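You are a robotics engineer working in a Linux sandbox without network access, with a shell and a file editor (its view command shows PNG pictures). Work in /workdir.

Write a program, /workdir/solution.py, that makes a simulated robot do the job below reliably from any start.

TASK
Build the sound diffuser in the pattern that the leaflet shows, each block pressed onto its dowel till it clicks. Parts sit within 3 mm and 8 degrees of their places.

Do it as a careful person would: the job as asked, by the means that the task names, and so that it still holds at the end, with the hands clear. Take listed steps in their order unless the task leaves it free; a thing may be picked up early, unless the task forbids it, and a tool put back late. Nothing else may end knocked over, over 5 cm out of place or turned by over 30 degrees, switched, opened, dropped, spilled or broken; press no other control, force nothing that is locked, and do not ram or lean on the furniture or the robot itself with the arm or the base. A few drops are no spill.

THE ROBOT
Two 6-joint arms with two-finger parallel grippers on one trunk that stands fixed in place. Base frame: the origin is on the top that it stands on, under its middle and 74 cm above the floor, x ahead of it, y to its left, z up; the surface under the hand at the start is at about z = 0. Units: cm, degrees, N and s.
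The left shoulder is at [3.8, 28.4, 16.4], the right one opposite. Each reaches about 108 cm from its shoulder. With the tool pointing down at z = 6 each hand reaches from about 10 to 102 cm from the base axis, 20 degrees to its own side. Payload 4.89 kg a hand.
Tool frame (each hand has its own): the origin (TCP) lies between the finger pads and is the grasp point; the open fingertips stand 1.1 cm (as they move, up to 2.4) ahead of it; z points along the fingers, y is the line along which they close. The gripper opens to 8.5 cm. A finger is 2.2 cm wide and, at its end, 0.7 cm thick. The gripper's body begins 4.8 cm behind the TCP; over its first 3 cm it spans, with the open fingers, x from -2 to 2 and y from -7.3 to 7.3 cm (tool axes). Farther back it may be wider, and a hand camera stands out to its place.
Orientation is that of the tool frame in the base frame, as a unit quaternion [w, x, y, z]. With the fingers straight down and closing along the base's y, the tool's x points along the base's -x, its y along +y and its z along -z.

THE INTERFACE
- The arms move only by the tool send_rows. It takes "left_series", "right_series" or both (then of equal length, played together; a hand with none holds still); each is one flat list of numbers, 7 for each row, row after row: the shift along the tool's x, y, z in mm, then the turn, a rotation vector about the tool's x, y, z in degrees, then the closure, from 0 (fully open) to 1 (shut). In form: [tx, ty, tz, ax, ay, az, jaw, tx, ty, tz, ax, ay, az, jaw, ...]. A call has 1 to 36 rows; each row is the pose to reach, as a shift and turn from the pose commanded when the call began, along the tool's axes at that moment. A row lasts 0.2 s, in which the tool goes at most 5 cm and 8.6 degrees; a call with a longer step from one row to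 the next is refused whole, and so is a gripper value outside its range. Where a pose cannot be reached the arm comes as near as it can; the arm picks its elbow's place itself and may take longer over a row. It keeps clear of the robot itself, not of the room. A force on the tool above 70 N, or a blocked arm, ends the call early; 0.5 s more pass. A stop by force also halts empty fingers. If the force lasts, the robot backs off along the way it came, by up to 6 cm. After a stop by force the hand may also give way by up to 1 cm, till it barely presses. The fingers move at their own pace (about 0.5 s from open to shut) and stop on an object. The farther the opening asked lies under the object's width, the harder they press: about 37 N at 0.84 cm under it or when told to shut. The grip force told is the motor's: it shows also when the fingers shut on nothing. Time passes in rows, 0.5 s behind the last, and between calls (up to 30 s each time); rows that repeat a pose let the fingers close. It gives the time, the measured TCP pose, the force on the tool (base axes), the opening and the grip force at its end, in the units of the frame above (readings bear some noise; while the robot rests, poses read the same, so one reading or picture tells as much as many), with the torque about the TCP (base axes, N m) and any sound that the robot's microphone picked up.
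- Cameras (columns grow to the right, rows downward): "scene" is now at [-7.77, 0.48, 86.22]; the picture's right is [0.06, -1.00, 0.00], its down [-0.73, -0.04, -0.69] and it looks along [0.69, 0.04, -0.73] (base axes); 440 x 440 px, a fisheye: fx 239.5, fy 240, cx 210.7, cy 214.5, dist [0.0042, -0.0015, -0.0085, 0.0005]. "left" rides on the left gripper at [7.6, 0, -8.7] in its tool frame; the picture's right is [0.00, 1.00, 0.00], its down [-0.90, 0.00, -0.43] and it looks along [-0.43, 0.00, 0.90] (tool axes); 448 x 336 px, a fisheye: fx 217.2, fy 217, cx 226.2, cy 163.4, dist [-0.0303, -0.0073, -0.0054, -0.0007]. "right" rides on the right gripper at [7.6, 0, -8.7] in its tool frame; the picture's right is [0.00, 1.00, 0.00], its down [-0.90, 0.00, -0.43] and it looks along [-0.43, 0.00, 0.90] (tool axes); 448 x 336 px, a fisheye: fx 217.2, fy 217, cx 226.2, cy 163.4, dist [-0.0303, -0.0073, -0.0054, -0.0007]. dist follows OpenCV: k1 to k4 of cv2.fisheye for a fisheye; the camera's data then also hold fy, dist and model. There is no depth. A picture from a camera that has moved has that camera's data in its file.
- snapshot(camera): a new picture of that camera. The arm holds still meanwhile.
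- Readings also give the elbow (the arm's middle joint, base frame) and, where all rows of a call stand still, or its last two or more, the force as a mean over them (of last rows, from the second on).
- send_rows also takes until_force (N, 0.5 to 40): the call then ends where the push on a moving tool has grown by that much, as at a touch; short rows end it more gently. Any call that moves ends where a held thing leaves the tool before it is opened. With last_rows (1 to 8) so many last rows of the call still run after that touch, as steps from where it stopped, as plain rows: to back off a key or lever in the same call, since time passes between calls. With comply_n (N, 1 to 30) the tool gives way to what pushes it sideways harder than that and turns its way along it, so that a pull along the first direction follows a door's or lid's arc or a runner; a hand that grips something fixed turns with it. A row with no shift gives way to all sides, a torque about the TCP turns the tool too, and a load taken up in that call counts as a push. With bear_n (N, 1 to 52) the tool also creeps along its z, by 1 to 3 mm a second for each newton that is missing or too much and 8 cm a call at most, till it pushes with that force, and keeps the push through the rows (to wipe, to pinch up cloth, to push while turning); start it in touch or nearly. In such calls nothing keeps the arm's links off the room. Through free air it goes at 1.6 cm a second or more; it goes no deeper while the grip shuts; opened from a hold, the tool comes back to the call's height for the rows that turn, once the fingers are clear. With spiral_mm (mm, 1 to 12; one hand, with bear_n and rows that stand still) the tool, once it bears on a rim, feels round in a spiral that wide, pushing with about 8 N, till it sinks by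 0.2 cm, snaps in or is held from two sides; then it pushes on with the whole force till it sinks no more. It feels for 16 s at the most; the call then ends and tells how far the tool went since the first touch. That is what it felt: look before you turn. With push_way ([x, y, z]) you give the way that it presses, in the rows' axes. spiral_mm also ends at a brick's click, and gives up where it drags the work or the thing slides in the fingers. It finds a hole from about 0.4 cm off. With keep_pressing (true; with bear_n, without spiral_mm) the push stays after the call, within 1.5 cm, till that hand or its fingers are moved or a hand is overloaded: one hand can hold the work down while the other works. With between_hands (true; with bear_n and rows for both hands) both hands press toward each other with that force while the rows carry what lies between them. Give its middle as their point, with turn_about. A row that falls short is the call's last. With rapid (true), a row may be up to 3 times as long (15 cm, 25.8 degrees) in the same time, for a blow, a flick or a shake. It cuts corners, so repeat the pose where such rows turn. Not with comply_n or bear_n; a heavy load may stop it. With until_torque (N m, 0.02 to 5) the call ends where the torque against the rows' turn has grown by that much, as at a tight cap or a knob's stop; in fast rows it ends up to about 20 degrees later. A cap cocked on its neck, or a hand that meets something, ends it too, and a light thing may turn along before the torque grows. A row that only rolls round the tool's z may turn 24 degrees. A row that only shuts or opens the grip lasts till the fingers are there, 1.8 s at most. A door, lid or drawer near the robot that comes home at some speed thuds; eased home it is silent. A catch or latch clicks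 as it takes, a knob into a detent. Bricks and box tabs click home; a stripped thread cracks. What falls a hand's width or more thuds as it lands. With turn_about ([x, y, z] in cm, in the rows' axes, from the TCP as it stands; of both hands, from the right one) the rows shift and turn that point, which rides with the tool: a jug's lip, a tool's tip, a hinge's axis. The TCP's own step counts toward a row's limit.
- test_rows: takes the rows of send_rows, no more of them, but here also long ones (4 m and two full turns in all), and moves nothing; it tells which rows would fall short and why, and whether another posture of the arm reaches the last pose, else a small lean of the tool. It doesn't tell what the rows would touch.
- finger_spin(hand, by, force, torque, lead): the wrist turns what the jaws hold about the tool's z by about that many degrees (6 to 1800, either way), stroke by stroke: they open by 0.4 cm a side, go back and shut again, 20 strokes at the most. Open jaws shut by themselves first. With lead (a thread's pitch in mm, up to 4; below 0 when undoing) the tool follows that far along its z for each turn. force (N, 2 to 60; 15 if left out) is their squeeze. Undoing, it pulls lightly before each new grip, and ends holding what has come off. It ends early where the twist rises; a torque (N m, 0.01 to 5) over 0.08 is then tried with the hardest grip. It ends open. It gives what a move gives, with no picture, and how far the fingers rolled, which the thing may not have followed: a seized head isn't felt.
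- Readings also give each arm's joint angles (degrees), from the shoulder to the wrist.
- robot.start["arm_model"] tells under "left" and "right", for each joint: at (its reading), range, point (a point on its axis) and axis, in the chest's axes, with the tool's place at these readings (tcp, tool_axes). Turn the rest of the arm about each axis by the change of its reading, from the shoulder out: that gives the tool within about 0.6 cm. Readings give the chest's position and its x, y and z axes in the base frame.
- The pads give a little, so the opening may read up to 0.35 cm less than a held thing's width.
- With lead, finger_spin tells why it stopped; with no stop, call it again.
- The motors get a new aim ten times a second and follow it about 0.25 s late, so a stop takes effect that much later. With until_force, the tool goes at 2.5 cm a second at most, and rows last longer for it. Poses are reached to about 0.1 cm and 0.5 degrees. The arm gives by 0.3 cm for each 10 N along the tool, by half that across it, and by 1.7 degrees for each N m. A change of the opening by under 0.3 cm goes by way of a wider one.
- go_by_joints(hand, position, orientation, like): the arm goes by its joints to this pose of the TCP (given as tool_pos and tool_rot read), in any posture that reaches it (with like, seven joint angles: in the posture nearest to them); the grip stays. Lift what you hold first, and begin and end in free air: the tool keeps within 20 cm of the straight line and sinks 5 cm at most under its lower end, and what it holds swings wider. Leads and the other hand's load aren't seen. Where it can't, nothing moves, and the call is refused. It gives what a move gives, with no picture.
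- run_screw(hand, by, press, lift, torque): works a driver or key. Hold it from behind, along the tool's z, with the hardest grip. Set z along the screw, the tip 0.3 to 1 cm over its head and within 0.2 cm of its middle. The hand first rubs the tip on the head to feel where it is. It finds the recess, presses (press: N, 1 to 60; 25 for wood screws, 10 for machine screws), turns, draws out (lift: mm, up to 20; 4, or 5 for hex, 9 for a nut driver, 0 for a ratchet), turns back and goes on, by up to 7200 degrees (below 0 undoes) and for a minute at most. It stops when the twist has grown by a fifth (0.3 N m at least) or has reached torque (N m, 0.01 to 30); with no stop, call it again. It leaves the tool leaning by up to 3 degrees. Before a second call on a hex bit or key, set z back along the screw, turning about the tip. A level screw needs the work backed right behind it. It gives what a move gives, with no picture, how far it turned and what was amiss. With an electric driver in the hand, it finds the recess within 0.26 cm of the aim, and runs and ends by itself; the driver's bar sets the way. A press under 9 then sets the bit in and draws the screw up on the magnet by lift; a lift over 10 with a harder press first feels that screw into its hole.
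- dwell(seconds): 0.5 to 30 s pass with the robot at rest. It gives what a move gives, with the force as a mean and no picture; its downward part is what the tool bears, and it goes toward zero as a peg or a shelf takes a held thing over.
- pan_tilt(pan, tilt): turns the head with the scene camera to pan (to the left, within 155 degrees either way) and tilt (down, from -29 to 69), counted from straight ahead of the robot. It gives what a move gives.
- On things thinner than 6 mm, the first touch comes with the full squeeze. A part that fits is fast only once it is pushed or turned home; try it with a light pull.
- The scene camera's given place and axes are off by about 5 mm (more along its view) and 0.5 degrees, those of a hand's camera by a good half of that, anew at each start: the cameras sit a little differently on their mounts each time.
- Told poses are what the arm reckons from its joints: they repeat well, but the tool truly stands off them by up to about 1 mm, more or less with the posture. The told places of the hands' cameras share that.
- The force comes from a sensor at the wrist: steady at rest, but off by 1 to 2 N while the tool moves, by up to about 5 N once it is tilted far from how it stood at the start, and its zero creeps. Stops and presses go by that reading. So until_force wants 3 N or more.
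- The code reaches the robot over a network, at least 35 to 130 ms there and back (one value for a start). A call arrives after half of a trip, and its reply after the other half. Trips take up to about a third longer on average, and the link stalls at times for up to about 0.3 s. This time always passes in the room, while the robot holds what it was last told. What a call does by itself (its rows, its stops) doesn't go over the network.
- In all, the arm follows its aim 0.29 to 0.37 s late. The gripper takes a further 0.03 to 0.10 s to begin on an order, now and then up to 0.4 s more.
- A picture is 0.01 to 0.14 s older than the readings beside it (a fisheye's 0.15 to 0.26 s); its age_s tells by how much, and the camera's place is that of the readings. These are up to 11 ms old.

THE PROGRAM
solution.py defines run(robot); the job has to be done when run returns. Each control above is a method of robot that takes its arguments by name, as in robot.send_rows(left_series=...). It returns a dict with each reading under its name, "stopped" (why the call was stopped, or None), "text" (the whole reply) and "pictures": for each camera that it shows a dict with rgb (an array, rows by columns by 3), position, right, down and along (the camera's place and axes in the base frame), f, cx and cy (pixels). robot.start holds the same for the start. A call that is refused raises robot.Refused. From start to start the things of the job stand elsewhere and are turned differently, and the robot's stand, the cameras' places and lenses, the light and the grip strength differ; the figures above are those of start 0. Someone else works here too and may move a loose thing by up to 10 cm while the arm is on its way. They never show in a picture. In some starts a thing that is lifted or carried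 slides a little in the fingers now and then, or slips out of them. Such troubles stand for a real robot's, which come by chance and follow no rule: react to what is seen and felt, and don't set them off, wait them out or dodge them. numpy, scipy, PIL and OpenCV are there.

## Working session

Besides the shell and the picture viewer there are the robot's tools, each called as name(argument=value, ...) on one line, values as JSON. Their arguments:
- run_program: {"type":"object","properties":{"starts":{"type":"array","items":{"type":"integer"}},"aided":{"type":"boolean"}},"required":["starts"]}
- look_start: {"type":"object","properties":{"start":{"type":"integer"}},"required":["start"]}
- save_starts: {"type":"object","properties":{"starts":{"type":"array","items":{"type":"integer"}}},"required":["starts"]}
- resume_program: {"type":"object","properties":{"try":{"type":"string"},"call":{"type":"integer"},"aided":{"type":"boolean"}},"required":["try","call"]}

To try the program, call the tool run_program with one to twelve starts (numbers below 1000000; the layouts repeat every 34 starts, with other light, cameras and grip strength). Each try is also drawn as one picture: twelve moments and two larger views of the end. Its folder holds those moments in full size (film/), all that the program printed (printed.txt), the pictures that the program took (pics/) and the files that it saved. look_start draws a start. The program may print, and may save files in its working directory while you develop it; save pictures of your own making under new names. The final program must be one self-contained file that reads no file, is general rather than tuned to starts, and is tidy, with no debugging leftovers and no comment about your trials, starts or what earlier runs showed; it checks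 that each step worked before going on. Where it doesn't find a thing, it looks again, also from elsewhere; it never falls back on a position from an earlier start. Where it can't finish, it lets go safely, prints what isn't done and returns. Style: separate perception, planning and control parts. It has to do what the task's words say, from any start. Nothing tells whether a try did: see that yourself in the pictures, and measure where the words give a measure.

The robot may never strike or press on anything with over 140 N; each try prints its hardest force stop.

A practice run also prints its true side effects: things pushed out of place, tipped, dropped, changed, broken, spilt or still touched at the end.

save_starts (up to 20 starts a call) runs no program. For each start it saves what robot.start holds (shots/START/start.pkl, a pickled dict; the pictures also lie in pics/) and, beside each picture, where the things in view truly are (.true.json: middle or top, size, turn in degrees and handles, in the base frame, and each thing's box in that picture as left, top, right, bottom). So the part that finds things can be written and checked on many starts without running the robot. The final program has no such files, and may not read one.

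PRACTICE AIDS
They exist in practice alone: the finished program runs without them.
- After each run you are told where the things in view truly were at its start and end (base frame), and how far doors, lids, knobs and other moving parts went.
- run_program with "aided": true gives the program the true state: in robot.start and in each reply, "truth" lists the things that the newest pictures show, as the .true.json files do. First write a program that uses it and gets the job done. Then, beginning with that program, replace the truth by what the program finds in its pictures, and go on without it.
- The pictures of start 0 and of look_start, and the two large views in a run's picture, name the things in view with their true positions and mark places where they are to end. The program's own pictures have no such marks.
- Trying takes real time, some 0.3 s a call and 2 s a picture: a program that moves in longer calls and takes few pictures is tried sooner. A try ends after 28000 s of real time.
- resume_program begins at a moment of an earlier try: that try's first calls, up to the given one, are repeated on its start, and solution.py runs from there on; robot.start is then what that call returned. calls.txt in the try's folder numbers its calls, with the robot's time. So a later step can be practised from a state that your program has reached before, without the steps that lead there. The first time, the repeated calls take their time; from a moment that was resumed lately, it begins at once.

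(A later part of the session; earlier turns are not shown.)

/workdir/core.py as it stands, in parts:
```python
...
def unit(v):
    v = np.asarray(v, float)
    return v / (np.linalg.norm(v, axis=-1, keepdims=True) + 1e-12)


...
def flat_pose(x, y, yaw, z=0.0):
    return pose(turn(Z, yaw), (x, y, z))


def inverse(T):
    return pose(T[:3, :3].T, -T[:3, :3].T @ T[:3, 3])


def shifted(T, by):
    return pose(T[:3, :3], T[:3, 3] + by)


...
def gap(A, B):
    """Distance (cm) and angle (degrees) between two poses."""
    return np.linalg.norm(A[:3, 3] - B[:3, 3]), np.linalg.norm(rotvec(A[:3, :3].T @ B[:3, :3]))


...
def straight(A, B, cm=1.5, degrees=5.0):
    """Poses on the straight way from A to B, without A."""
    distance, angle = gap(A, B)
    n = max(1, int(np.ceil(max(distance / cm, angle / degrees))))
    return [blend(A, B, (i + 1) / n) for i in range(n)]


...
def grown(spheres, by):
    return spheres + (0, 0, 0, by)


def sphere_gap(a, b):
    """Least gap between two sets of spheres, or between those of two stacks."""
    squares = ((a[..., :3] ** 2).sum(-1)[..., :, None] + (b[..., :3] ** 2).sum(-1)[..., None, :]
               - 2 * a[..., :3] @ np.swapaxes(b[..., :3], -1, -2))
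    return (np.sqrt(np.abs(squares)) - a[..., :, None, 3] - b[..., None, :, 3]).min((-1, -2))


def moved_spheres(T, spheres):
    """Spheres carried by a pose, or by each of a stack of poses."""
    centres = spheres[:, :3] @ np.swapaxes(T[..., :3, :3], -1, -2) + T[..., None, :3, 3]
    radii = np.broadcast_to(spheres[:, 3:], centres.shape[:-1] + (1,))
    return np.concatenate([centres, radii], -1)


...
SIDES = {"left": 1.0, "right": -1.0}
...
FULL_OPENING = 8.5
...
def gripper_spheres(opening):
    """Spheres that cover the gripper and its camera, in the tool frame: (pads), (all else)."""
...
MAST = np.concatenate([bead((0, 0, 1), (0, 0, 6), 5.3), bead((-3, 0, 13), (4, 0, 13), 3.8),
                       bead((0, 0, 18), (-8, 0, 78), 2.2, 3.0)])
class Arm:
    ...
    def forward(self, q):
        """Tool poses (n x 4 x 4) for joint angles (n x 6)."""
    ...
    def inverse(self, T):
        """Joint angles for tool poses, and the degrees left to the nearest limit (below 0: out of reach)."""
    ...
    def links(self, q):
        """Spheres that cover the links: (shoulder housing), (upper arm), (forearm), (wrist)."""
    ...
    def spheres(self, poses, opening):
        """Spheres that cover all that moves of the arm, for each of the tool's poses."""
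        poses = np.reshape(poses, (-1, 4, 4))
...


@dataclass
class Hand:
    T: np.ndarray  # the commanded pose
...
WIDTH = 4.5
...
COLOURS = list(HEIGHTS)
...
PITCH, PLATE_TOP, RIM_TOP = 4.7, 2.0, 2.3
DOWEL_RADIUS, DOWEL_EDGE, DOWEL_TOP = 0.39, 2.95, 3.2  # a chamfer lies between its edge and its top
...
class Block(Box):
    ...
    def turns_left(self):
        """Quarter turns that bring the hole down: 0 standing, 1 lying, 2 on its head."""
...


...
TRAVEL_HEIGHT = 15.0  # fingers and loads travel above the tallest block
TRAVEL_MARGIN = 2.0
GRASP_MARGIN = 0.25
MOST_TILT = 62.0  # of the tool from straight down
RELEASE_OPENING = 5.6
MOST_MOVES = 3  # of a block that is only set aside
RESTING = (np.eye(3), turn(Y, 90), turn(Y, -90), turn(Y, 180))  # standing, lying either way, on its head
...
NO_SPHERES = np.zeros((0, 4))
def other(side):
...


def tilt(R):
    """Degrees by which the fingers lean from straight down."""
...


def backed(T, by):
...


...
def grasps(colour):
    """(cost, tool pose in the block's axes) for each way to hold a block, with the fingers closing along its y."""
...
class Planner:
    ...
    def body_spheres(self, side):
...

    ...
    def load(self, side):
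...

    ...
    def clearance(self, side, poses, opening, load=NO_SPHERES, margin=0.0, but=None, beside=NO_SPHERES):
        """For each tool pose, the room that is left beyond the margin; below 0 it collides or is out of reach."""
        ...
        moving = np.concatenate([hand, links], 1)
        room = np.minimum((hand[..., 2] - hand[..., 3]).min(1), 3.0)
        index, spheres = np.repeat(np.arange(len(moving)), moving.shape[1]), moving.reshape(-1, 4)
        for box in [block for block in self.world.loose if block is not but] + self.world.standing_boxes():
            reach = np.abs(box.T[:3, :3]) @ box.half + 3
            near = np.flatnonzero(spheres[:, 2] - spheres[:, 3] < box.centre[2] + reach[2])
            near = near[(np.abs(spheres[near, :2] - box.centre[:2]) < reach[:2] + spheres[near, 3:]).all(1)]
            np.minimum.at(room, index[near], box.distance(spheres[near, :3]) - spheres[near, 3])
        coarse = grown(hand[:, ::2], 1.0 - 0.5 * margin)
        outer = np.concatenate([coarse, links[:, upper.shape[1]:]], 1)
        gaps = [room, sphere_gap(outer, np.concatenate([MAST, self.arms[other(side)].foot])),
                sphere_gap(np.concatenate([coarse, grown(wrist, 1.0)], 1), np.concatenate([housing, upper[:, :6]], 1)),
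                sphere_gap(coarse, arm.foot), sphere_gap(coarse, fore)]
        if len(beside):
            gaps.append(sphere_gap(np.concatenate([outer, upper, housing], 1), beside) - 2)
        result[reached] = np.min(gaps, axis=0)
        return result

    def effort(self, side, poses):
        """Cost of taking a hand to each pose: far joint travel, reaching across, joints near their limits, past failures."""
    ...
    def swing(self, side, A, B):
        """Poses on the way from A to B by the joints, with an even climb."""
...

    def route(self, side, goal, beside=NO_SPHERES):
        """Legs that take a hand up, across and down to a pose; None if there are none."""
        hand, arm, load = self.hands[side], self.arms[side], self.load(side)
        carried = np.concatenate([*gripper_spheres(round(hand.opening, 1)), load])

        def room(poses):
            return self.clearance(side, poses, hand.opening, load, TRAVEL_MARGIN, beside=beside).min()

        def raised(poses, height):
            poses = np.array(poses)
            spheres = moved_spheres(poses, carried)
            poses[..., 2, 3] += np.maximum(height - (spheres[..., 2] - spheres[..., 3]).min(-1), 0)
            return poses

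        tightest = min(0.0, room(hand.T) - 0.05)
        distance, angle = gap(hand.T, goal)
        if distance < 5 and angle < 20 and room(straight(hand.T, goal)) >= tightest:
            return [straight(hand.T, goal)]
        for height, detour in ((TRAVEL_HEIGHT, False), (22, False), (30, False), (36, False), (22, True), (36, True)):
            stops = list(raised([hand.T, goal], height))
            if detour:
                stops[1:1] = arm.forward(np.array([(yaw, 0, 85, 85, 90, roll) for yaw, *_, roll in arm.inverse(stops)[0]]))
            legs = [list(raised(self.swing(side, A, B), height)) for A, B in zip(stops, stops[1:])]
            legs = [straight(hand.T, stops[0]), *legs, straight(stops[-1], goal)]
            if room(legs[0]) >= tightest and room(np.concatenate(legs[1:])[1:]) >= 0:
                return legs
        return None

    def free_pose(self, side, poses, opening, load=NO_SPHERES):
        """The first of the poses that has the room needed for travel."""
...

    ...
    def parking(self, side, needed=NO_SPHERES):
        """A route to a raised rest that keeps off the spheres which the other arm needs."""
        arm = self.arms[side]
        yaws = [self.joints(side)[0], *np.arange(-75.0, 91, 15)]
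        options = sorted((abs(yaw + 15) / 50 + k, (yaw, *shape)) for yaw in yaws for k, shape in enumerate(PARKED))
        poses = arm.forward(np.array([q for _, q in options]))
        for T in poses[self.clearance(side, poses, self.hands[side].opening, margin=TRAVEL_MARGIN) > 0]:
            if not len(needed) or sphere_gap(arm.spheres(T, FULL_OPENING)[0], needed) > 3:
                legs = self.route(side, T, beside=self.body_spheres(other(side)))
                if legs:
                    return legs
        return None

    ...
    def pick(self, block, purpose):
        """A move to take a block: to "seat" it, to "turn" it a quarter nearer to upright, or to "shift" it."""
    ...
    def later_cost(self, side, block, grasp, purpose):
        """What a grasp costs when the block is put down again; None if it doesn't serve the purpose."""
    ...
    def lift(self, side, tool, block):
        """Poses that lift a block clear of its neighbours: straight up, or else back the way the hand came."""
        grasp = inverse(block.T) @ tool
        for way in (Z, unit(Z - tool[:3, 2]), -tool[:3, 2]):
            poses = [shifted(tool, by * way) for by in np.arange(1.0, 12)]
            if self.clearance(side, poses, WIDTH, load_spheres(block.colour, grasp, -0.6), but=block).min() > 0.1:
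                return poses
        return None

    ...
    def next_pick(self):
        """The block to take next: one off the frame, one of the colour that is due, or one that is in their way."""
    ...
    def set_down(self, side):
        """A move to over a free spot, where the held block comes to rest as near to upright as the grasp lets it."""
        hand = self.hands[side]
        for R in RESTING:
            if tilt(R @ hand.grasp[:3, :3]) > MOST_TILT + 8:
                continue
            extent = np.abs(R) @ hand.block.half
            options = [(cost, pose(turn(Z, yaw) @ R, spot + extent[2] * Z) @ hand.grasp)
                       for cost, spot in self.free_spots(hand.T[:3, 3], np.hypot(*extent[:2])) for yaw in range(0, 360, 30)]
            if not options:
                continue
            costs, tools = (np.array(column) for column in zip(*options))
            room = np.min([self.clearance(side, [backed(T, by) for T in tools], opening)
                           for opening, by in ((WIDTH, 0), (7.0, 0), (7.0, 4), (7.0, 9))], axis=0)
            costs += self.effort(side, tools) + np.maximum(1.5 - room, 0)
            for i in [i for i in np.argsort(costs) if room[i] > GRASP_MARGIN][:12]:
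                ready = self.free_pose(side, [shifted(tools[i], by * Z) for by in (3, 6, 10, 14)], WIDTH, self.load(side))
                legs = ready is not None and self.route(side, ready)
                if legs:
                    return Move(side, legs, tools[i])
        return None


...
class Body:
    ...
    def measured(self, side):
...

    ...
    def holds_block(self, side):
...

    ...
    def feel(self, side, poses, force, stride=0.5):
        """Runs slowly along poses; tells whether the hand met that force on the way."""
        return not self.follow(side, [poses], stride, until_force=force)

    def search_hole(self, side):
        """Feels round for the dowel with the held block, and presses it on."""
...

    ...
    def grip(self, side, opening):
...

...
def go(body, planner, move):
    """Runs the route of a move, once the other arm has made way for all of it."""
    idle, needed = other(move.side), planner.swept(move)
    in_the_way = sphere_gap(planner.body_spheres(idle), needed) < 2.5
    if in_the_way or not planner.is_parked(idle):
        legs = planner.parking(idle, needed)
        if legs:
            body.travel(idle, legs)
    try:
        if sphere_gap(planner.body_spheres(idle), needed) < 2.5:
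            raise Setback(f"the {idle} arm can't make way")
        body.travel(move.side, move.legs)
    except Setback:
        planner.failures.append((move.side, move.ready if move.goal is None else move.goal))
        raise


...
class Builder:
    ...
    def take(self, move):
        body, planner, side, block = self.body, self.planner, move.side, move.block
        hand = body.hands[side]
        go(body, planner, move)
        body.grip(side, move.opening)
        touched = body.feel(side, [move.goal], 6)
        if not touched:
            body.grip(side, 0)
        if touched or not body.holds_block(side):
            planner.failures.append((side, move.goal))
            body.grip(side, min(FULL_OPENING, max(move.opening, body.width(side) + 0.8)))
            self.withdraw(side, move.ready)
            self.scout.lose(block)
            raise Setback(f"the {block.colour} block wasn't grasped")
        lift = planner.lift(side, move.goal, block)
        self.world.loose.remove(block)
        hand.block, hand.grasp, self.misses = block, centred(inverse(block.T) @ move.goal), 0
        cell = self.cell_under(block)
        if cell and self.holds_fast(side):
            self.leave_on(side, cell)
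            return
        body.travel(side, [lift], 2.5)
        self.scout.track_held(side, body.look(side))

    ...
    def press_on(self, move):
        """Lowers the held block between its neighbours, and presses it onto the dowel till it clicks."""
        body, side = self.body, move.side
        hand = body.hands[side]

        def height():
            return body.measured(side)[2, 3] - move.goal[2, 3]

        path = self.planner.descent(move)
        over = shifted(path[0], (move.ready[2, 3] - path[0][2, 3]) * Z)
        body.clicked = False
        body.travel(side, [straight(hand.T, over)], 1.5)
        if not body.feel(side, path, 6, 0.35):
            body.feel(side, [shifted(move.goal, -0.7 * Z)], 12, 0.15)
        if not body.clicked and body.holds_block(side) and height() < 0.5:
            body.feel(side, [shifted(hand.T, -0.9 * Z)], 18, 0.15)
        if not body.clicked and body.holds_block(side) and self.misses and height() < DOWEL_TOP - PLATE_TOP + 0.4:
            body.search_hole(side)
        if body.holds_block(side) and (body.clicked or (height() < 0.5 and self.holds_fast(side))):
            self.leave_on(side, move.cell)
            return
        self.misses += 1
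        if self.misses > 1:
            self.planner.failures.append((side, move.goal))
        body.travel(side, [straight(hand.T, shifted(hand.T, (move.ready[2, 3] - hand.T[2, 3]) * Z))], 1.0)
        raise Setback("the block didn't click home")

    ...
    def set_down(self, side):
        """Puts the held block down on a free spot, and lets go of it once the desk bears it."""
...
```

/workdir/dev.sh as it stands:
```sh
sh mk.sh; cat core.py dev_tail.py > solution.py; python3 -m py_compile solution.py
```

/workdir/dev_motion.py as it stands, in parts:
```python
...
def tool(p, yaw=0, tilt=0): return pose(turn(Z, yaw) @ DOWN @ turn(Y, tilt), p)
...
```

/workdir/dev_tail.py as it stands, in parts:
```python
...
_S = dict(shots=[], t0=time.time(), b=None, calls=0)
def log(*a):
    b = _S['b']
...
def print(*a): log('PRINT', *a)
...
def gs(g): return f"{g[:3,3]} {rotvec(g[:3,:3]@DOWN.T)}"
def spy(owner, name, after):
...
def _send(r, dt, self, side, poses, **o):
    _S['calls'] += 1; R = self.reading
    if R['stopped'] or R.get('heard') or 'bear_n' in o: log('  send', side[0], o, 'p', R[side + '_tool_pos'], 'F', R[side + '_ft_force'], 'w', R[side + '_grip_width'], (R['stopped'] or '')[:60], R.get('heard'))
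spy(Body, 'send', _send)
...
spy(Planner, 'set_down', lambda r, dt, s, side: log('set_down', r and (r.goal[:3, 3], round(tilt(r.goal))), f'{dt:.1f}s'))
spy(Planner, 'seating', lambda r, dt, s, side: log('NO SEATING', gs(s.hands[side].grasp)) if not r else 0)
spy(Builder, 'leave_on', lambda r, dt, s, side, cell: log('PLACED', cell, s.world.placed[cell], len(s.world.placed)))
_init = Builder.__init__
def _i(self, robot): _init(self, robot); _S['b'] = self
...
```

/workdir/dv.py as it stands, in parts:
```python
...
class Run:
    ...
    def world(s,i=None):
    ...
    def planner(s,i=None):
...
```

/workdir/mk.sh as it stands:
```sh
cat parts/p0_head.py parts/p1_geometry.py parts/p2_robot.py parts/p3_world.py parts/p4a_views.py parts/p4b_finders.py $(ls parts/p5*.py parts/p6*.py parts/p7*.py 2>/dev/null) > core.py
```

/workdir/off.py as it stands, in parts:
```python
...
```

```bash
cd /workdir && cat > t7.py <<'EOF'
from dv import *
pos,neg,P,N=pickle.load(open('v/bound2.pkl','rb'))
K=['hand-foot','hand-housing','hand-upper','wrist-foot','wrist-housing','wrist-upper','fore-foot','hand-mast','wrist-mast','upper-mast','fore-mast','hand-fore']
posq=np.array([l[2] for s in SIDES for l in pos if l[0]==s])
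cur=lambda G:(G['hand-foot']<1)|(G['hand-housing']<1)|(G['hand-upper']<1)|(G['wrist-housing']<1)|(G['wrist-upper']<1)|(G['hand-mast']<1)|(G['wrist-mast']<1)|(G['fore-mast']<1)
print('current catches',cur(P).mean(), cur(N).mean())
for t in (1,2,2.5,3,3.5,4,5):
    f=lambda G:(G['hand-foot']<t)|(G['hand-housing']<t)|(G['hand-upper']<t)|(G['wrist-housing']<t+2)|(G['wrist-upper']<t+1)|(G['wrist-foot']<t+1.5)|(G['hand-mast']<1)|(G['wrist-mast']<1)|(G['fore-mast']<1)|(G['upper-mast']<1)
    print(t,f(P).mean(),f(N).mean())
t=2.5
print(K)
for i in np.flatnonzero(~f(P)): print(np.array([P[k][i] for k in K]).round(1),posq[i].round(0))
EOF
python3 t7.py | head -60
```

```text
current catches 0.35135135135135137 0.09803174603174603
1 0.4155405405405405 0.10692063492063492
2 0.8614864864864865 0.12253968253968255
2.5 0.972972972972973 0.14044444444444446
3 0.9898648648648649 0.15873015873015872
3.5 0.9966216216216216 0.1721904761904762
4 0.9966216216216216 0.18463492063492062
5 1.0 0.2088888888888889
['hand-foot', 'hand-housing', 'hand-upper', 'wrist-foot', 'wrist-housing', 'wrist-upper', 'fore-foot', 'hand-mast', 'wrist-mast', 'upper-mast', 'fore-mast', 'hand-fore']
[ 3.1  4.7 12.4  5.5  6.5  6.   5.8 25.9 19.3 29.2 36.9  3.7] [  44.  -72.  155.   92.  143. -139.]
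[ 2.8  3.  10.6  7.3  7.9  6.6  7.5 15.2  9.7 29.7 27.2  4.3] [ 57. -20. 154. 103. 131. -12.]
[ 9.2  2.5  9.1 15.3 12.3 14.1 14.8 46.8 49.9 11.4 13.6 11.3] [-78. -34. 141.  81.  79.  34.]
[ 8.9  3.1 10.2  9.7 10.   9.1  9.8 48.8 46.4 10.5 12.3 10.7] [ -87.  -38.  150.   99.   85. -117.]
[ 6.7  2.7  9.2 14.  11.8 13.2 13.9 47.8 38.4  3.9  5.3 10.6] [ -91.  -60.  143.   85.   87. -135.]
[ 7.5  4.6 11.2  6.2  6.5  6.4  6.6 51.1 38.8  8.   9.3 10.4] [ -97.  -58.  154.   99.   88. -172.]
[ 3.8  2.7  7.4 14.8 13.  14.9 16.9 48.4 44.1 18.3 19.7  9.3] [-111.  -44.  137.   72.   99.    6.]
[ 9.1  2.5 10.2 10.2  9.   9.6 10.2 38.5 43.6 11.4 20.  11.5] [ -51.  -28.  149.   92.   76. -146.]
```

```bash
cd /workdir && ./lg 010_start3 | awk -F'[[ ]' '$2>=560' | sed 's/stopped in row//; s/the force on the tool chan.* / /; s/until_force/uf/; s/, .push_way.*}/}/' | grep -v held | cut -c1-170 ; ./lg 010_start0 | awk -F'[[ ]' '$2>=490' | sed 's/stopped in row//; s/the force on the tool chan.* / /; s/until_force/uf/; s/, .push_way.*}/}/' | grep -v held | cut -c1-170
```

```text
 orange[29.7 44.1 3.31] t18 s0.94
 orange[28.13 -33.43 3.85] t0 s0.89
 orange[56.71 -36.65 3.29] t19 s0.80
 blue[39.65 30.71 5.1] t0 s0.95
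 blue[46.53 40.79 5.1] t0 s0.94
 blue[29.72 -54.12 2.25] t90 s0.94
 black[50.78 -55.41 2.25] t90 s0.88
 black[40.24 -20.11 6.35] t0 s0.81
 black[19.26 35.64 5.25] t0 s0.73
 cream[44.1 17.22 2.6] t0 s0.89
 cream[23.1 -20.87 2.6] t0 s0.79
 cream[56.56 35.86 1.54] t4 s0.77
[560 p69] frame (([0.01, 0.14]), -0.41) 0.91
[570 p69] send r {'uf': 12} p [30.85, -4.27, 11.18] F [0.9, -1.0, -1.3] w 4.48  11 (right hand):  None
[573 p69] PRINT Trying again: the block didn't click home
[574 p70] frame (([-0.02, 0.01]), 0.0) 0.94
[582 p70] send r {'uf': 6} p [30.86, -4.13, 13.25] F [-0.3, -0.6, 1.2] w 4.48  25 (right hand):  None
[584 p70] PRINT Trying again: the block didn't click home
[589 p71] frame (([0.01, -0.08]), 0.04) 0.97
[600 p71] send r {'uf': 12} p [30.93, -4.31, 10.3] F [0.6, 0.2, 1.1] w 4.48  17 (right hand):  snap
[606 p71] PLACED (1, 2) blue 9
[606 p71] pick ('right', 'black[19.26 35.64 5.25] t0 s0.73', 7.4, 'tilt', 0, 'pitch', 0) 0.3s
[612 p72] hole black 1 -0.009 t 0
[612 p72] tracked black[19.39 35.58 5.25] t0 s0.73 True 8
[612 p72] pick ('right', 'black[19.39 35.58 5.25] t0 s0.73', 7.4, 'tilt', 0, 'pitch', 0) 0.3s
[630 p74] frame (([0.08, -0.09]), 0.03) 0.95
[642 p74] send r {'uf': 12} p [36.7, -1.36, 12.05] F [0.6, -0.3, 1.0] w 4.48  18 (right hand):  snap
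[647 p74] PLACED (0, 1) black 10
[647 p74] pick ('right', 'black[40.24 -20.11 6.35] t0 s0.81', 7.4, 'tilt', 0, 'pitch', 0) 0.4s
[649 p75] hole black 1 0.041 t 0
[649 p75] tracked black[40.25 -20.05 6.35] t0 s0.81 True 8
[649 p75] pick ('right', 'black[40.25 -20.05 6.35] t0 s0.81', 7.4, 'tilt', 0, 'pitch', 0) 0.3s
[664 p77] frame (([0.11, -0.03]), -0.02) 0.97
[678 p77] send r {'uf': 12} p [33.84, 4.68, 11.95] F [0.2, 0.1, 0.9] w 4.48  18 (right hand):  snap
[682 p77] PLACED (1, 0) black 11
[682 p77] pick ('right', 'black[50.78 -55.41 2.25] t90 s0.88', 7.4, 'tilt', 32, 'pitch', 58) 0.1s
[687 p78] look_at [48.63 -49.97 2.25] 19 1 of 1
[687 p78] hole black 1 0.561 t 90
[687 p78] tracked black[50.76 -55.43 2.25] t90 s0.88 True 8
[687 p78] pick ('right', 'black[50.76 -55.43 2.25] t90 s0.88', 7.4, 'tilt', 15, 'pitch', 105) 0.2s
[692 p79] hole black -1 0.356 t 90
[692 p79] tracked black[50.76 -55.4 2.25] t90 s0.88 True 9
[692 p79] pick ('right', 'black[50.76 -55.4 2.25] t90 s0.88', 7.4, 'tilt', 15, 'pitch', 105) 0.2s
[703 p80] NO SEATING [-1.26 -0.06 -3.3] [0.18 -105.43 -0.]
[703 p80] set_down (([56.8 , -50.18, 3.51]), 15) 0.1s
[706 p81] set_down (([56.82, -50.19, 3.56]), 15) 0.1s
[711 p81] send r {'uf': 4} p [56.83, -50.27, 3.46] F [0.8, -0.1, 0.2] w 4.48  16 (right hand):  None
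[716 p81] pick ('right', 'black[58.51 -53.07 2.25] t90 s0.88', 7.4, 'tilt', 15, 'pitch', 105) 0.2s
[718 p82] hole black -1 0.338 t 90
[718 p82] tracked black[58.49 -53.17 2.25] t90 s0.88 True 1
[718 p82] pick ('right', 'black[58.49 -53.17 2.25] t90 s0.88', 7.4, 'tilt', 15, 'pitch', 105) 0.2s
[729 p83] NO SEATING [-1.24 -0.06 -3.25] [0.2 -105.56 0.13]
[729 p83] set_down (([56.82, -50.21, 3.49]), 16) 0.1s
[732 p84] set_down (([56.82, -50.16, 3.54]), 15) 0.1s
[737 p84] send r {'uf': 4} p [56.81, -50.1, 3.5] F [1.0, -0.1, 0.1] w 4.48  16 (right hand):  None
[742 p84] pick ('right', 'black[58.5 -52.94 2.25] t90 s0.88', 7.4, 'tilt', 15, 'pitch', 105) 0.2s
[744 p85] hole black -1 0.329 t 90
[744 p85] tracked black[58.46 -52.95 2.25] t90 s0.88 True 1
[744 p85] pick ('right', 'black[58.46 -52.95 2.25] t90 s0.88', 7.4, 'tilt', 15, 'pitch', 105) 0.2s
[754 p86] NO SEATING [-1.18 -0.02 -3.33] [0.07 -105.21 0.09]
[754 p86] set_down (([56.81, -50.13, 3.43]), 15) 0.1s
[757 p87] set_down (([56.8 , -50.15, 3.49]), 15) 0.1s
[762 p87] send r {'uf': 4} p [56.82, -50.15, 3.43] F [0.4, -0.4, 0.7] w 4.48  16 (right hand):  None
[768 p87] pick None 0.1s
[768 p87] PRINT Stopping: no black block can be found or reached
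[771 p87] PRINT Not done: the dowels at (row, column) [(2, 3)] have no block.
[771 p87] END placed 11 calls 308 real 584 cpu 31
 orange[44.94 12.94 2.75] t0 s1.00
 orange[40.44 -42.13 3.85] t0 s0.89
 orange[51.91 -34.08 3.15] t17 s0.89
 blue[54.74 32.92 2.25] t90 s1.01
 blue[27.74 42.13 5.1] t0 s0.98
 blue[27.62 -34.93 5.1] t0 s0.89
 black[56.95 -25.48 2.25] t90 s0.95
 black[36.36 29.9 6.35] t0 s0.90
 black[22.46 -16.26 6.35] t0 s0.84
 cream[37.69 46.37 2.6] t0 s0.97
 cream[23.88 31.32 2.6] t0 s0.92
 cream[15.77 -17.2 1.97] t16 s0.86
[490 p60] send r {'uf': 12} p [26.91, 7.57, 9.53] F [-1.3, 2.1, 8.7] w 4.51 snap
[496 p60] PLACED (0, 3) blue 8
[496 p60] pick ('left', 'blue[54.74 32.92 2.25] t90 s1.01', 7.4, 'tilt', 32, 'pitch', 58) 0.1s
[505 p61] look_at [50.97 35.54 2.25] 19 1 of 1
[505 p61] hole blue 1 0.623 t 90
[505 p61] tracked blue[54.73 32.88 2.25] t90 s1.01 True 8
[505 p61] pick ('left', 'blue[54.73 32.88 2.25] t90 s1.01', 7.4, 'tilt', 0, 'pitch', 90) 0.2s
[510 p62] tracked blue[54.71 32.9 2.25] t90 s1.01 True 9
[510 p62] pick ('left', 'blue[54.71 32.9 2.25] t90 s1.01', 7.4, 'tilt', 0, 'pitch', 90) 0.2s
[521 p63] NO SEATING [-1.25 -0.03 -0.01] [-0.26 -89.5 0.16]
[521 p63] set_down (([55.98, 36.98, 3.5]), 1) 0.1s
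[524 p64] set_down (([56.03, 36.98, 3.48]), 1) 0.1s
[529 p64] send l {'uf': 4} p [56.06, 37.04, 3.51] F [-0.4, 0.1, 1.0] w 4.51  15 (left hand):  None
[534 p64] pick ('right', 'black[22.46 -16.26 6.35] t0 s0.84', 7.4, 'tilt', 0, 'pitch', 0) 0.3s
[543 p65] hole black 1 -0.018 t 0
[543 p65] tracked black[22.48 -16.18 6.35] t0 s0.84 True 8
[543 p65] pick ('right', 'black[22.48 -16.18 6.35] t0 s0.84', 7.4, 'tilt', 0, 'pitch', 0) 0.2s
[554 p66] set_down (([31.03, -20.7 , 11.24]), 0) 0.1s
[557 p67] set_down (([31.06, -20.65, 11.23]), 0) 0.1s
[562 p67] send r {'uf': 4} p [31.09, -20.64, 11.07] F [0.1, 0.6, 0.5] w 4.48  16 (right hand):  None
[567 p67] pick ('left', 'blue[56.03 37.06 2.25] t90 s1.01', 7.4, 'tilt', 0, 'pitch', 90) 0.2s
[576 p68] tracked blue[56.1 37.03 2.25] t90 s1.01 True 1
[576 p68] pick ('left', 'blue[56.1 37.03 2.25] t90 s1.01', 7.4, 'tilt', 0, 'pitch', 90) 0.2s
[587 p68] PRINT A blue block has slipped out of the left hand.
[602 p71] look_at [56.11 36.93 3.] 36 3 of 3
[602 p71] add [56.11 36.93 3.] {'blue': -1}
[612 p73] look_at [32.42 12.79 8.3] 26 2 of 2
[624 p75] look_at [54.78 31.79 2.25] 26 2 of 2
[624 p75] pick ('left', 'blue[54.77 31.76 2.25] t90 s1.01', 7.4, 'tilt', 32, 'pitch', 58) 0.1s
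[628 p76] look_at [50.63 33.77 2.25] 19 1 of 1
[628 p76] hole blue 1 0.542 t 90
[628 p76] tracked blue[54.77 31.77 2.25] t90 s1.01 True 3
[628 p76] pick ('left', 'blue[54.77 31.77 2.25] t90 s1.01', 7.4, 'tilt', 0, 'pitch', 90) 0.2s
[633 p77] tracked blue[54.77 31.77 2.25] t90 s1.01 True 4
[633 p77] pick ('left', 'blue[54.77 31.77 2.25] t90 s1.01', 7.4, 'tilt', 0, 'pitch', 90) 0.1s
[644 p78] NO SEATING [-1.27 -0.03 0.08] [-0.29 -89.28 0.15]
[644 p78] set_down (([56.05, 36.93, 3.52]), 1) 0.1s
[646 p79] set_down (([56.07, 36.93, 3.53]), 1) 0.1s
[652 p79] send l {'uf': 4} p [56.13, 36.94, 3.54] F [-0.7, 0.1, 0.7] w 4.51  15 (left hand):  None
[657 p79] pick ('left', 'blue[56.07 37.01 2.25] t90 s1.01', 7.4, 'tilt', 0, 'pitch', 90) 0.1s
[658 p80] tracked blue[56.08 36.98 2.25] t90 s1.01 True 1
[658 p80] pick ('left', 'blue[56.08 36.98 2.25] t90 s1.01', 7.4, 'tilt', 0, 'pitch', 90) 0.1s
[669 p81] NO SEATING [-1.31 -0.05 -0.] [-0.24 -89.65 0.2]
[669 p81] set_down (([55.97, 36.96, 3.56]), 0) 0.1s
[671 p82] set_down (([56.01, 36.96, 3.56]), 1) 0.1s
[676 p82] send l {'uf': 4} p [55.97, 37.01, 3.56] F [-1.0, 0.0, 0.8] w 4.48  15 (left hand):  None
[682 p82] pick ('left', 'blue[55.95 37.05 2.25] t90 s1.01', 7.4, 'tilt', 0, 'pitch', 90) 0.2s
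[683 p83] tracked blue[56.01 36.99 2.25] t90 s1.01 True 1
[683 p83] pick ('left', 'blue[56.01 36.99 2.25] t90 s1.01', 7.4, 'tilt', 0, 'pitch', 90) 0.2s
[694 p84] NO SEATING [-1.31 -0.05 0.07] [-0.09 -89.4 0.31]
[694 p84] set_down (([56.04, 36.92, 3.56]), 1) 0.1s
[697 p85] set_down (([56.05, 36.91, 3.58]), 1) 0.1s
[702 p85] send l {'uf': 4} p [56.03, 36.9, 3.59] F [-0.4, 1.0, 0.7] w 4.48  15 (left hand):  None
[707 p85] pick None 0.1s
[707 p85] PRINT Stopping: no blue block can be found or reached
[711 p85] PRINT Not done: the dowels at (row, column) [(0, 1), (1, 0), (1, 2), (2, 3)] have no block.
[711 p85] END placed 8 calls 278 real 520 cpu 30
```

```bash
cd /workdir && cat > t8.py <<'EOF'
from dv import *
for name,i,col in (('010_start0',62,'blue'),('010_start3',79,'black')):
    R=Run(name); p=R.planner(i); w=p.world
    b=[b for b in w.loose if b.colour==col][0]; print(b.T, w.desk, b.turns_left())
    for side in SIDES:
        for cost,g in grasps(col):
            later=p.later_cost(side,b,g,'turn')
            if later is None: continue
            for spin in (0,90,180,270):
                T=b.T@flat_pose(0,0,spin)@g
                if tilt(T)<=MOST_TILT and cost<0.1:
                    q,sp=p.arms[side].inverse(T)
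                    ready=p.free_pose(side,[backed(T,by) for by in (7,10,13,17)],FULL_OPENING)
                    print(side,round(tilt(T)),q[0].round(),sp.round(),p.clearance(side,T,WIDTH,but=b),p.clearance(side,T,7.4,but=b),ready is not None, p.lift(side,T,b) is not None)
EOF
python3 t8.py
```

```text
Traceback (most recent call last):
  File "/workdir/t8.py", line 4, in <module>
    b=[b for b in w.loose if b.colour==col][0]; print(b.T, w.desk, b.turns_left())
      ~~~~~~~~~~~~~~~~~~~~~~~~~~~~~~~~~~~~~^^^
IndexError: list index out of range
```

```bash
cd /workdir && sed -i "s/,62,/,61,/; s/,79,/,78,/" t8.py && python3 t8.py
```

```text
[[ 0.56  0.    0.83 54.73]
 [ 0.83 -0.   -0.56 32.88]
 [ 0.    1.   -0.    2.25]
 [ 0.    0.    0.    1.  ]] (np.float64(-58.0), np.float64(59.0)) 1
left 58 [  7.  48.  75.  68. 113. 165.] [10.] [-7.55] [-7.55] False False
left 58 [  7.  48.  75.  68. 113. -15.] [49.] [-7.55] [-7.55] False False
left 45 [  6.  39.  85.  83. 110. 159.] [16.] [-6.95] [-6.95] False False
left 45 [  6.  39.  85.  83. 110. -21.] [52.] [-6.95] [-6.95] False False
left 32 [  4.  32.  96.  99. 106. 154.] [21.] [-5.66] [-5.66] False False
left 32 [  4.  32.  96.  99. 106. -26.] [56.] [-5.66] [-5.66] False False
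right 58 [  34.   87.    0.   56.   38. -127.] [-12.] [-9.] [-9.] False False
right 58 [34. 87.  0. 56. 38. 53.] [-12.] [-9.] [-9.] False False
right 45 [  36.   77.   16.   75.   48. -117.] [4.] [-6.95] [-6.95] False False
right 45 [36. 77. 16. 75. 48. 63.] [4.] [-6.95] [-6.95] False False
right 32 [  39.   72.   24.   85.   60. -110.] [12.] [-5.66] [-5.66] False False
right 32 [39. 72. 24. 85. 60. 70.] [12.] [-5.66] [-5.66] False False
[[  0.93  -0.     0.37  50.76]
 [  0.37  -0.    -0.93 -55.43]
 [  0.     1.    -0.     2.25]
 [  0.     0.     0.     1.  ]] (np.float64(-63.0), np.float64(54.0)) 1
left 58 [ 60.  86.   0.  29.  97. 175.] [-12.] [-9.] [-9.] False False
left 58 [60. 86.  0. 29. 97. -5.] [-12.] [-9.] [-9.] False False
left 45 [ 60.  85.   0.  40.  96. 174.] [-12.] [-9.] [-9.] False False
left 45 [60. 85.  0. 40. 96. -6.] [-12.] [-9.] [-9.] False False
left 32 [ 60.  84.   0.  52.  95. 172.] [-12.] [-9.] [-9.] False False
left 32 [60. 84.  0. 52. 95. -8.] [-12.] [-9.] [-9.] False False
right 58 [ -46.   40.   89.   73.   71. -168.] [7.] [-17.14] [-17.14] False False
right 58 [-46.  40.  89.  73.  71.  12.] [53.] [-17.14] [-17.14] False False
right 45 [ -45.   33.   97.   88.   73. -163.] [12.] [-13.54] [-13.54] False False
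right 45 [-45.  33.  97.  88.  73.  17.] [55.] [-13.54] [-13.54] False False
right 32 [ -43.   26.  105.  102.   77. -158.] [17.] [-9.01] [-9.01] False False
right 32 [-43.  26. 105. 102.  77.  22.] [59.] [-9.01] [-9.01] False False
```

```bash
cd /workdir && cat > ed.py <<'EOF'
def sub(path, a, b):
    import glob
    path=glob.glob('/workdir/parts/'+path+'*')[0] if not path.endswith('.py') else path
    s=open(path).read(); assert s.count(a)==1, (path, a[:60], s.count(a)); open(path,'w').write(s.replace(a,b))
EOF
python3 - <<'EOF'
from ed import sub
sub('p5', '''        coarse = grown(hand[:, ::2], 1.0 - 0.5 * margin)
        outer = np.concatenate([coarse, links[:, upper.shape[1]:]], 1)
        gaps = [room, sphere_gap(outer, np.concatenate([MAST, self.arms[other(side)].foot])),
                sphere_gap(np.concatenate([coarse, grown(wrist, 1.0)], 1), np.concatenate([housing, upper[:, :6]], 1)),
                sphere_gap(coarse, arm.foot), sphere_gap(coarse, fore)]
        if len(beside):
            gaps.append(sphere_gap(np.concatenate([outer, upper, housing], 1), beside) - 2)
''', '''        bare = moved_spheres(poses[reached], np.concatenate(gripper_spheres(FULL_OPENING)))
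        ends = np.concatenate([grown(bare, SELF_MARGIN), grown(wrist, SELF_MARGIN + 1.5), moved_spheres(poses[reached], grown(load, 1.0))], 1)
        outer = np.concatenate([ends, grown(fore, SELF_MARGIN + 1)], 1)
        gaps = [room, sphere_gap(outer, np.concatenate([grown(MAST, -1.0), arm.foot, self.arms[other(side)].foot])),
                sphere_gap(ends, np.concatenate([housing, upper[:, :6]], 1)), sphere_gap(bare, fore) - 1.5, sphere_gap(upper, MAST) - 1]
        if len(beside):
            gaps.append(sphere_gap(np.concatenate([outer, grown(np.concatenate([upper, housing], 1), SELF_MARGIN)], 1), beside) - 1)
''')
sub('p5', "GRASP_MARGIN = 0.25\n", "GRASP_MARGIN = 0.25\nSELF_MARGIN = 2.6  # the robot keeps about this far from itself\n")
sub('p5', '''        tightest = min(0.0, room(hand.T) - 0.05)
        distance, angle = gap(hand.T, goal)
        if distance < 5 and angle < 20 and room(straight(hand.T, goal)) >= tightest:
            return [straight(hand.T, goal)]
        for height, detour in ((TRAVEL_HEIGHT, False), (22, False), (30, False), (36, False), (22, True), (36, True)):
            stops = list(raised([hand.T, goal], height))
            if detour:
                stops[1:1] = arm.forward(np.array([(yaw, 0, 85, 85, 90, roll) for yaw, *_, roll in arm.inverse(stops)[0]]))
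            legs = [list(raised(self.swing(side, A, B), height)) for A, B in zip(stops, stops[1:])]
            legs = [straight(hand.T, stops[0]), *legs, straight(stops[-1], goal)]
            if room(legs[0]) >= tightest and room(np.concatenate(legs[1:])[1:]) >= 0:
                return legs
        return None
''', '''        def above(T, height, least):
            tops = [shifted(T, (raised(T, height) - T)[2, 3] * way / way[2]) for way in self.ways_out(side, T)]
            return next((top for top in tops if room(straight(T, top)) >= least), None)

        tightest = min(0.0, room(hand.T) - 0.05)
        distance, angle = gap(hand.T, goal)
        if distance < 5 and angle < 20 and room(straight(hand.T, goal)) >= tightest:
            return [straight(hand.T, goal)]
        for height, detour in ((TRAVEL_HEIGHT, False), (22, False), (30, False), (36, False), (22, True), (36, True)):
            stops = [above(hand.T, height, tightest), above(goal, height, 0.0)]
            if any(stop is None for stop in stops):
                continue
            if detour:
                stops[1:1] = arm.forward(np.array([(yaw, 0, 85, 85, 90, roll) for yaw, *_, roll in arm.inverse(stops)[0]]))
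            legs = [list(raised(self.swing(side, A, B), height)) for A, B in zip(stops, stops[1:])]
            rooms = self.clearance(side, np.concatenate(legs), hand.opening, load, TRAVEL_MARGIN, beside=beside)
            if rooms[2:].min(initial=rooms[-1]) >= 0 and rooms.min() >= tightest:
                return [straight(hand.T, stops[0]), *legs, straight(stops[-1], goal)]
        return None
''')
sub('p5', '''    def route(self, side, goal, beside=NO_SPHERES):''', '''    def ways_out(self, side, T):
        """Ways in which a hand may rise: straight up, back along the fingers, or away from its shoulder."""
        away = unit((T[:3, 3] - self.arms[side].base) * (1, 1, 0))
        return [way for way in unit([Z, Z - T[:3, 2], -T[:3, 2], Z + 0.4 * away, Z + away]) if way[2] > 0.3]

    def route(self, side, goal, beside=NO_SPHERES):''')
sub('p5', '''        """Poses that lift a block clear of its neighbours: straight up, or else back the way the hand came."""
        grasp = inverse(block.T) @ tool
        for way in (Z, unit(Z - tool[:3, 2]), -tool[:3, 2]):''', '''        """Poses that lift a block clear of its neighbours."""
        grasp = inverse(block.T) @ tool
        for way in self.ways_out(side, tool):''')
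sub('p5', "sphere_gap(arm.spheres(T, FULL_OPENING)[0], needed) > 3:", "sphere_gap(arm.spheres(T, FULL_OPENING)[0], needed) > ARM_GAP + 1:")
sub('p5', "SELF_MARGIN = 2.6  # the robot keeps about this far from itself\n", "SELF_MARGIN = 2.6  # the robot keeps about this far from itself\nARM_GAP = 4.0  # between one arm and the way of the other\n")
sub('p6', "in_the_way = sphere_gap(planner.body_spheres(idle), needed) < 2.5", "in_the_way = sphere_gap(planner.body_spheres(idle), needed) < ARM_GAP")
sub('p6', "if sphere_gap(planner.body_spheres(idle), needed) < 2.5:", "if sphere_gap(planner.body_spheres(idle), needed) < ARM_GAP:")
sub('p5', '''            costs += self.effort(side, tools) + np.maximum(1.5 - room, 0)
''', '''            onward = self.clearance(side, tools @ inverse(hand.grasp) @ onward_grasp(hand.block.colour, R), 7.4)
            costs += self.effort(side, tools) + np.maximum(1.5 - room, 0) + 3 * np.clip(1.2 - onward, 0, 1)
''')
sub('p5', '''@dataclass
class Move:''', '''def onward_grasp(colour, R):
    """A plain grasp for taking a block on towards its dowel, when it rests turned by R."""
    options = [flat_pose(0, 0, spin) @ grasp for _, grasp in grasps(colour) for spin in (0, 180)]
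    return min((grasp for grasp in options if tilt(R @ grasp[:3, :3]) < 46), key=lambda grasp: tilt(grasp) - R[2] @ grasp[:3, 0])


@dataclass
class Move:''')
sub('p7', '''        if not body.clicked and body.holds_block(side) and height() < 0.5:
            body.feel(side, [shifted(hand.T, -0.9 * Z)], 18, 0.15)
        if not body.clicked and body.holds_block(side) and self.misses and height() < DOWEL_TOP - PLATE_TOP + 0.4:
            body.search_hole(side)
''', '''        before = np.inf
        while not body.clicked and body.holds_block(side) and 0.5 < height() < before - 0.5:
            before = height()
            body.search_hole(side)
        if not body.clicked and body.holds_block(side) and height() < 0.5:
            body.feel(side, [shifted(hand.T, -0.9 * Z)], 18, 0.15)
''')
sub('p7', '''        touched = body.feel(side, [move.goal], 6)
        if not touched:
            body.grip(side, 0)
        if touched or not body.holds_block(side):''', '''        arrived = not body.feel(side, [move.goal], 6) and gap(body.measured(side), move.goal)[0] < 0.5
        if arrived:
            body.grip(side, 0)
        if not body.holds_block(side):''')
sub('dev_tail.py', "_init = Builder.__init__", '''_po = Builder.press_on
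def _p(self, move): _S['goal'] = move.goal; _S['sp'] = 0; return _po(self, move)
Builder.press_on = _p
_lo = Builder.leave_on
def _l(self, side, cell):
    if 'goal' in _S: log('  ERR', side[0], self.body.hands[side].block.colour, (inverse(_S['goal']) @ self.body.measured(side))[:3, 3], 'spirals', _S['sp'], 'pitch', round(tilt(self.body.hands[side].grasp)))
    return _lo(self, side, cell)
Builder.leave_on = _l
spy(Body, 'search_hole', lambda r, dt, s, side: _S.__setitem__('sp', _S['sp'] + 1))
_init = Builder.__init__''')
sub('dev_tail.py', '''    if R['stopped'] or R.get('heard') or 'bear_n' in o: log('  send', side[0], o, 'p', R[side + '_tool_pos'], 'F', R[side + '_ft_force'], 'w', R[side + '_grip_width'], (R['stopped'] or '')[:60], R.get('heard'))''',
'''    if R['stopped'] or R.get('heard') or 'bear_n' in o: log('  send', side[0], o.get('until_force', 'spiral' if o else ''), 'p', R[side + '_tool_pos'], 'F', R[side + '_ft_force'], 'w', R[side + '_grip_width'], (R['stopped'] or '').replace('stopped in row', '').replace('the force on the tool changed', 'F')[:(150 if 'bear_n' in o else 24 if o else 90)], R.get('heard'))
    elif gap(self.measured(side), poses[-1])[0] > 0.5: log('  SHORT', side[0], poses[-1][:3, 3], R[side + '_tool_pos'], R[side + '_joint angles'], R['text'][:200])''')
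sub('dev_tail.py', "spy(Planner, 'seating', lambda r, dt, s, side: log('NO SEATING', gs(s.hands[side].grasp)) if not r else 0)", "spy(Planner, 'seating', lambda r, dt, s, side: log('NO SEATING', gs(s.hands[side].grasp)) if not r and tilt(s.hands[side].grasp) < 25 else 0)")
EOF
sh dev.sh; cat > t5.py <<'EOF'
from dv import *
R=Run('010_start1')
p=R.planner(); h=p.hands['right']; print(p.clearance('right',h.T,WIDTH)); t=time.time(); m=p.set_down('right'); print(m and (m.goal[:3,3],len(m.legs)),time.time()-t)
for i in (46,33):
    p=R.planner(i); t=time.time(); m=p.next_pick(); print(m and (m.side,m.block.centre,tilt(m.goal),m.opening, p.arms[m.side].inverse([m.goal])[0]),time.time()-t)
for name,i,s in (('010_start0',62,'left'),('010_start3',79,'right')):
    p=Run(name).planner(i); m=p.set_down(s); T=m.goal@inverse(p.hands[s].grasp); print(T[:3,3],T[:3,2])
    b=p.hands[s].block; b.T=T; p.hands[s].block=None; p.world.loose.append(b); m=p.pick(b,'turn'); print(m and (m.side,tilt(m.goal)))
for c in COLOURS: print([ (round(tilt(onward_grasp(c,r))),(r@onward_grasp(c,r)[:3,0]).round(1)[2]) for r in RESTING])
EOF
python3 t5.py
```

```text
[-0.56]
(array([ 34.16, -58.5 ,   4.25]), 3) 0.30887413024902344
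('right', array([ 17.21, -47.34,   3.85]), 32.000000019340455, 7.4, array([[-57.21, -23.68, 152.77, 100.81, 105.64, 153.38]])) 0.42426180839538574
('left', array([26.76, 38.32,  2.  ]), 23.687343594581364, 7.4, array([[-36.27, -17.35, 151.23, 110.49,  86.17, -42.85]])) 0.4245326519012451
[56.   37.    2.25] [ 1. -0.  0.]
('left', 45.00000000006961)
[ 46.   -40.5    3.35] [-0.5  -0.87  0.  ]
('right', 32.000000000151466)
[(0, np.float64(0.0)), (45, np.float64(0.7)), (45, np.float64(0.7)), (135, np.float64(0.7))]
[(0, np.float64(0.0)), (45, np.float64(0.7)), (45, np.float64(0.7)), (135, np.float64(0.7))]
[(0, np.float64(0.0)), (45, np.float64(0.7)), (45, np.float64(0.7)), (135, np.float64(0.7))]
[(0, np.float64(0.0)), (45, np.float64(0.7)), (45, np.float64(0.7)), (135, np.float64(0.7))]
```

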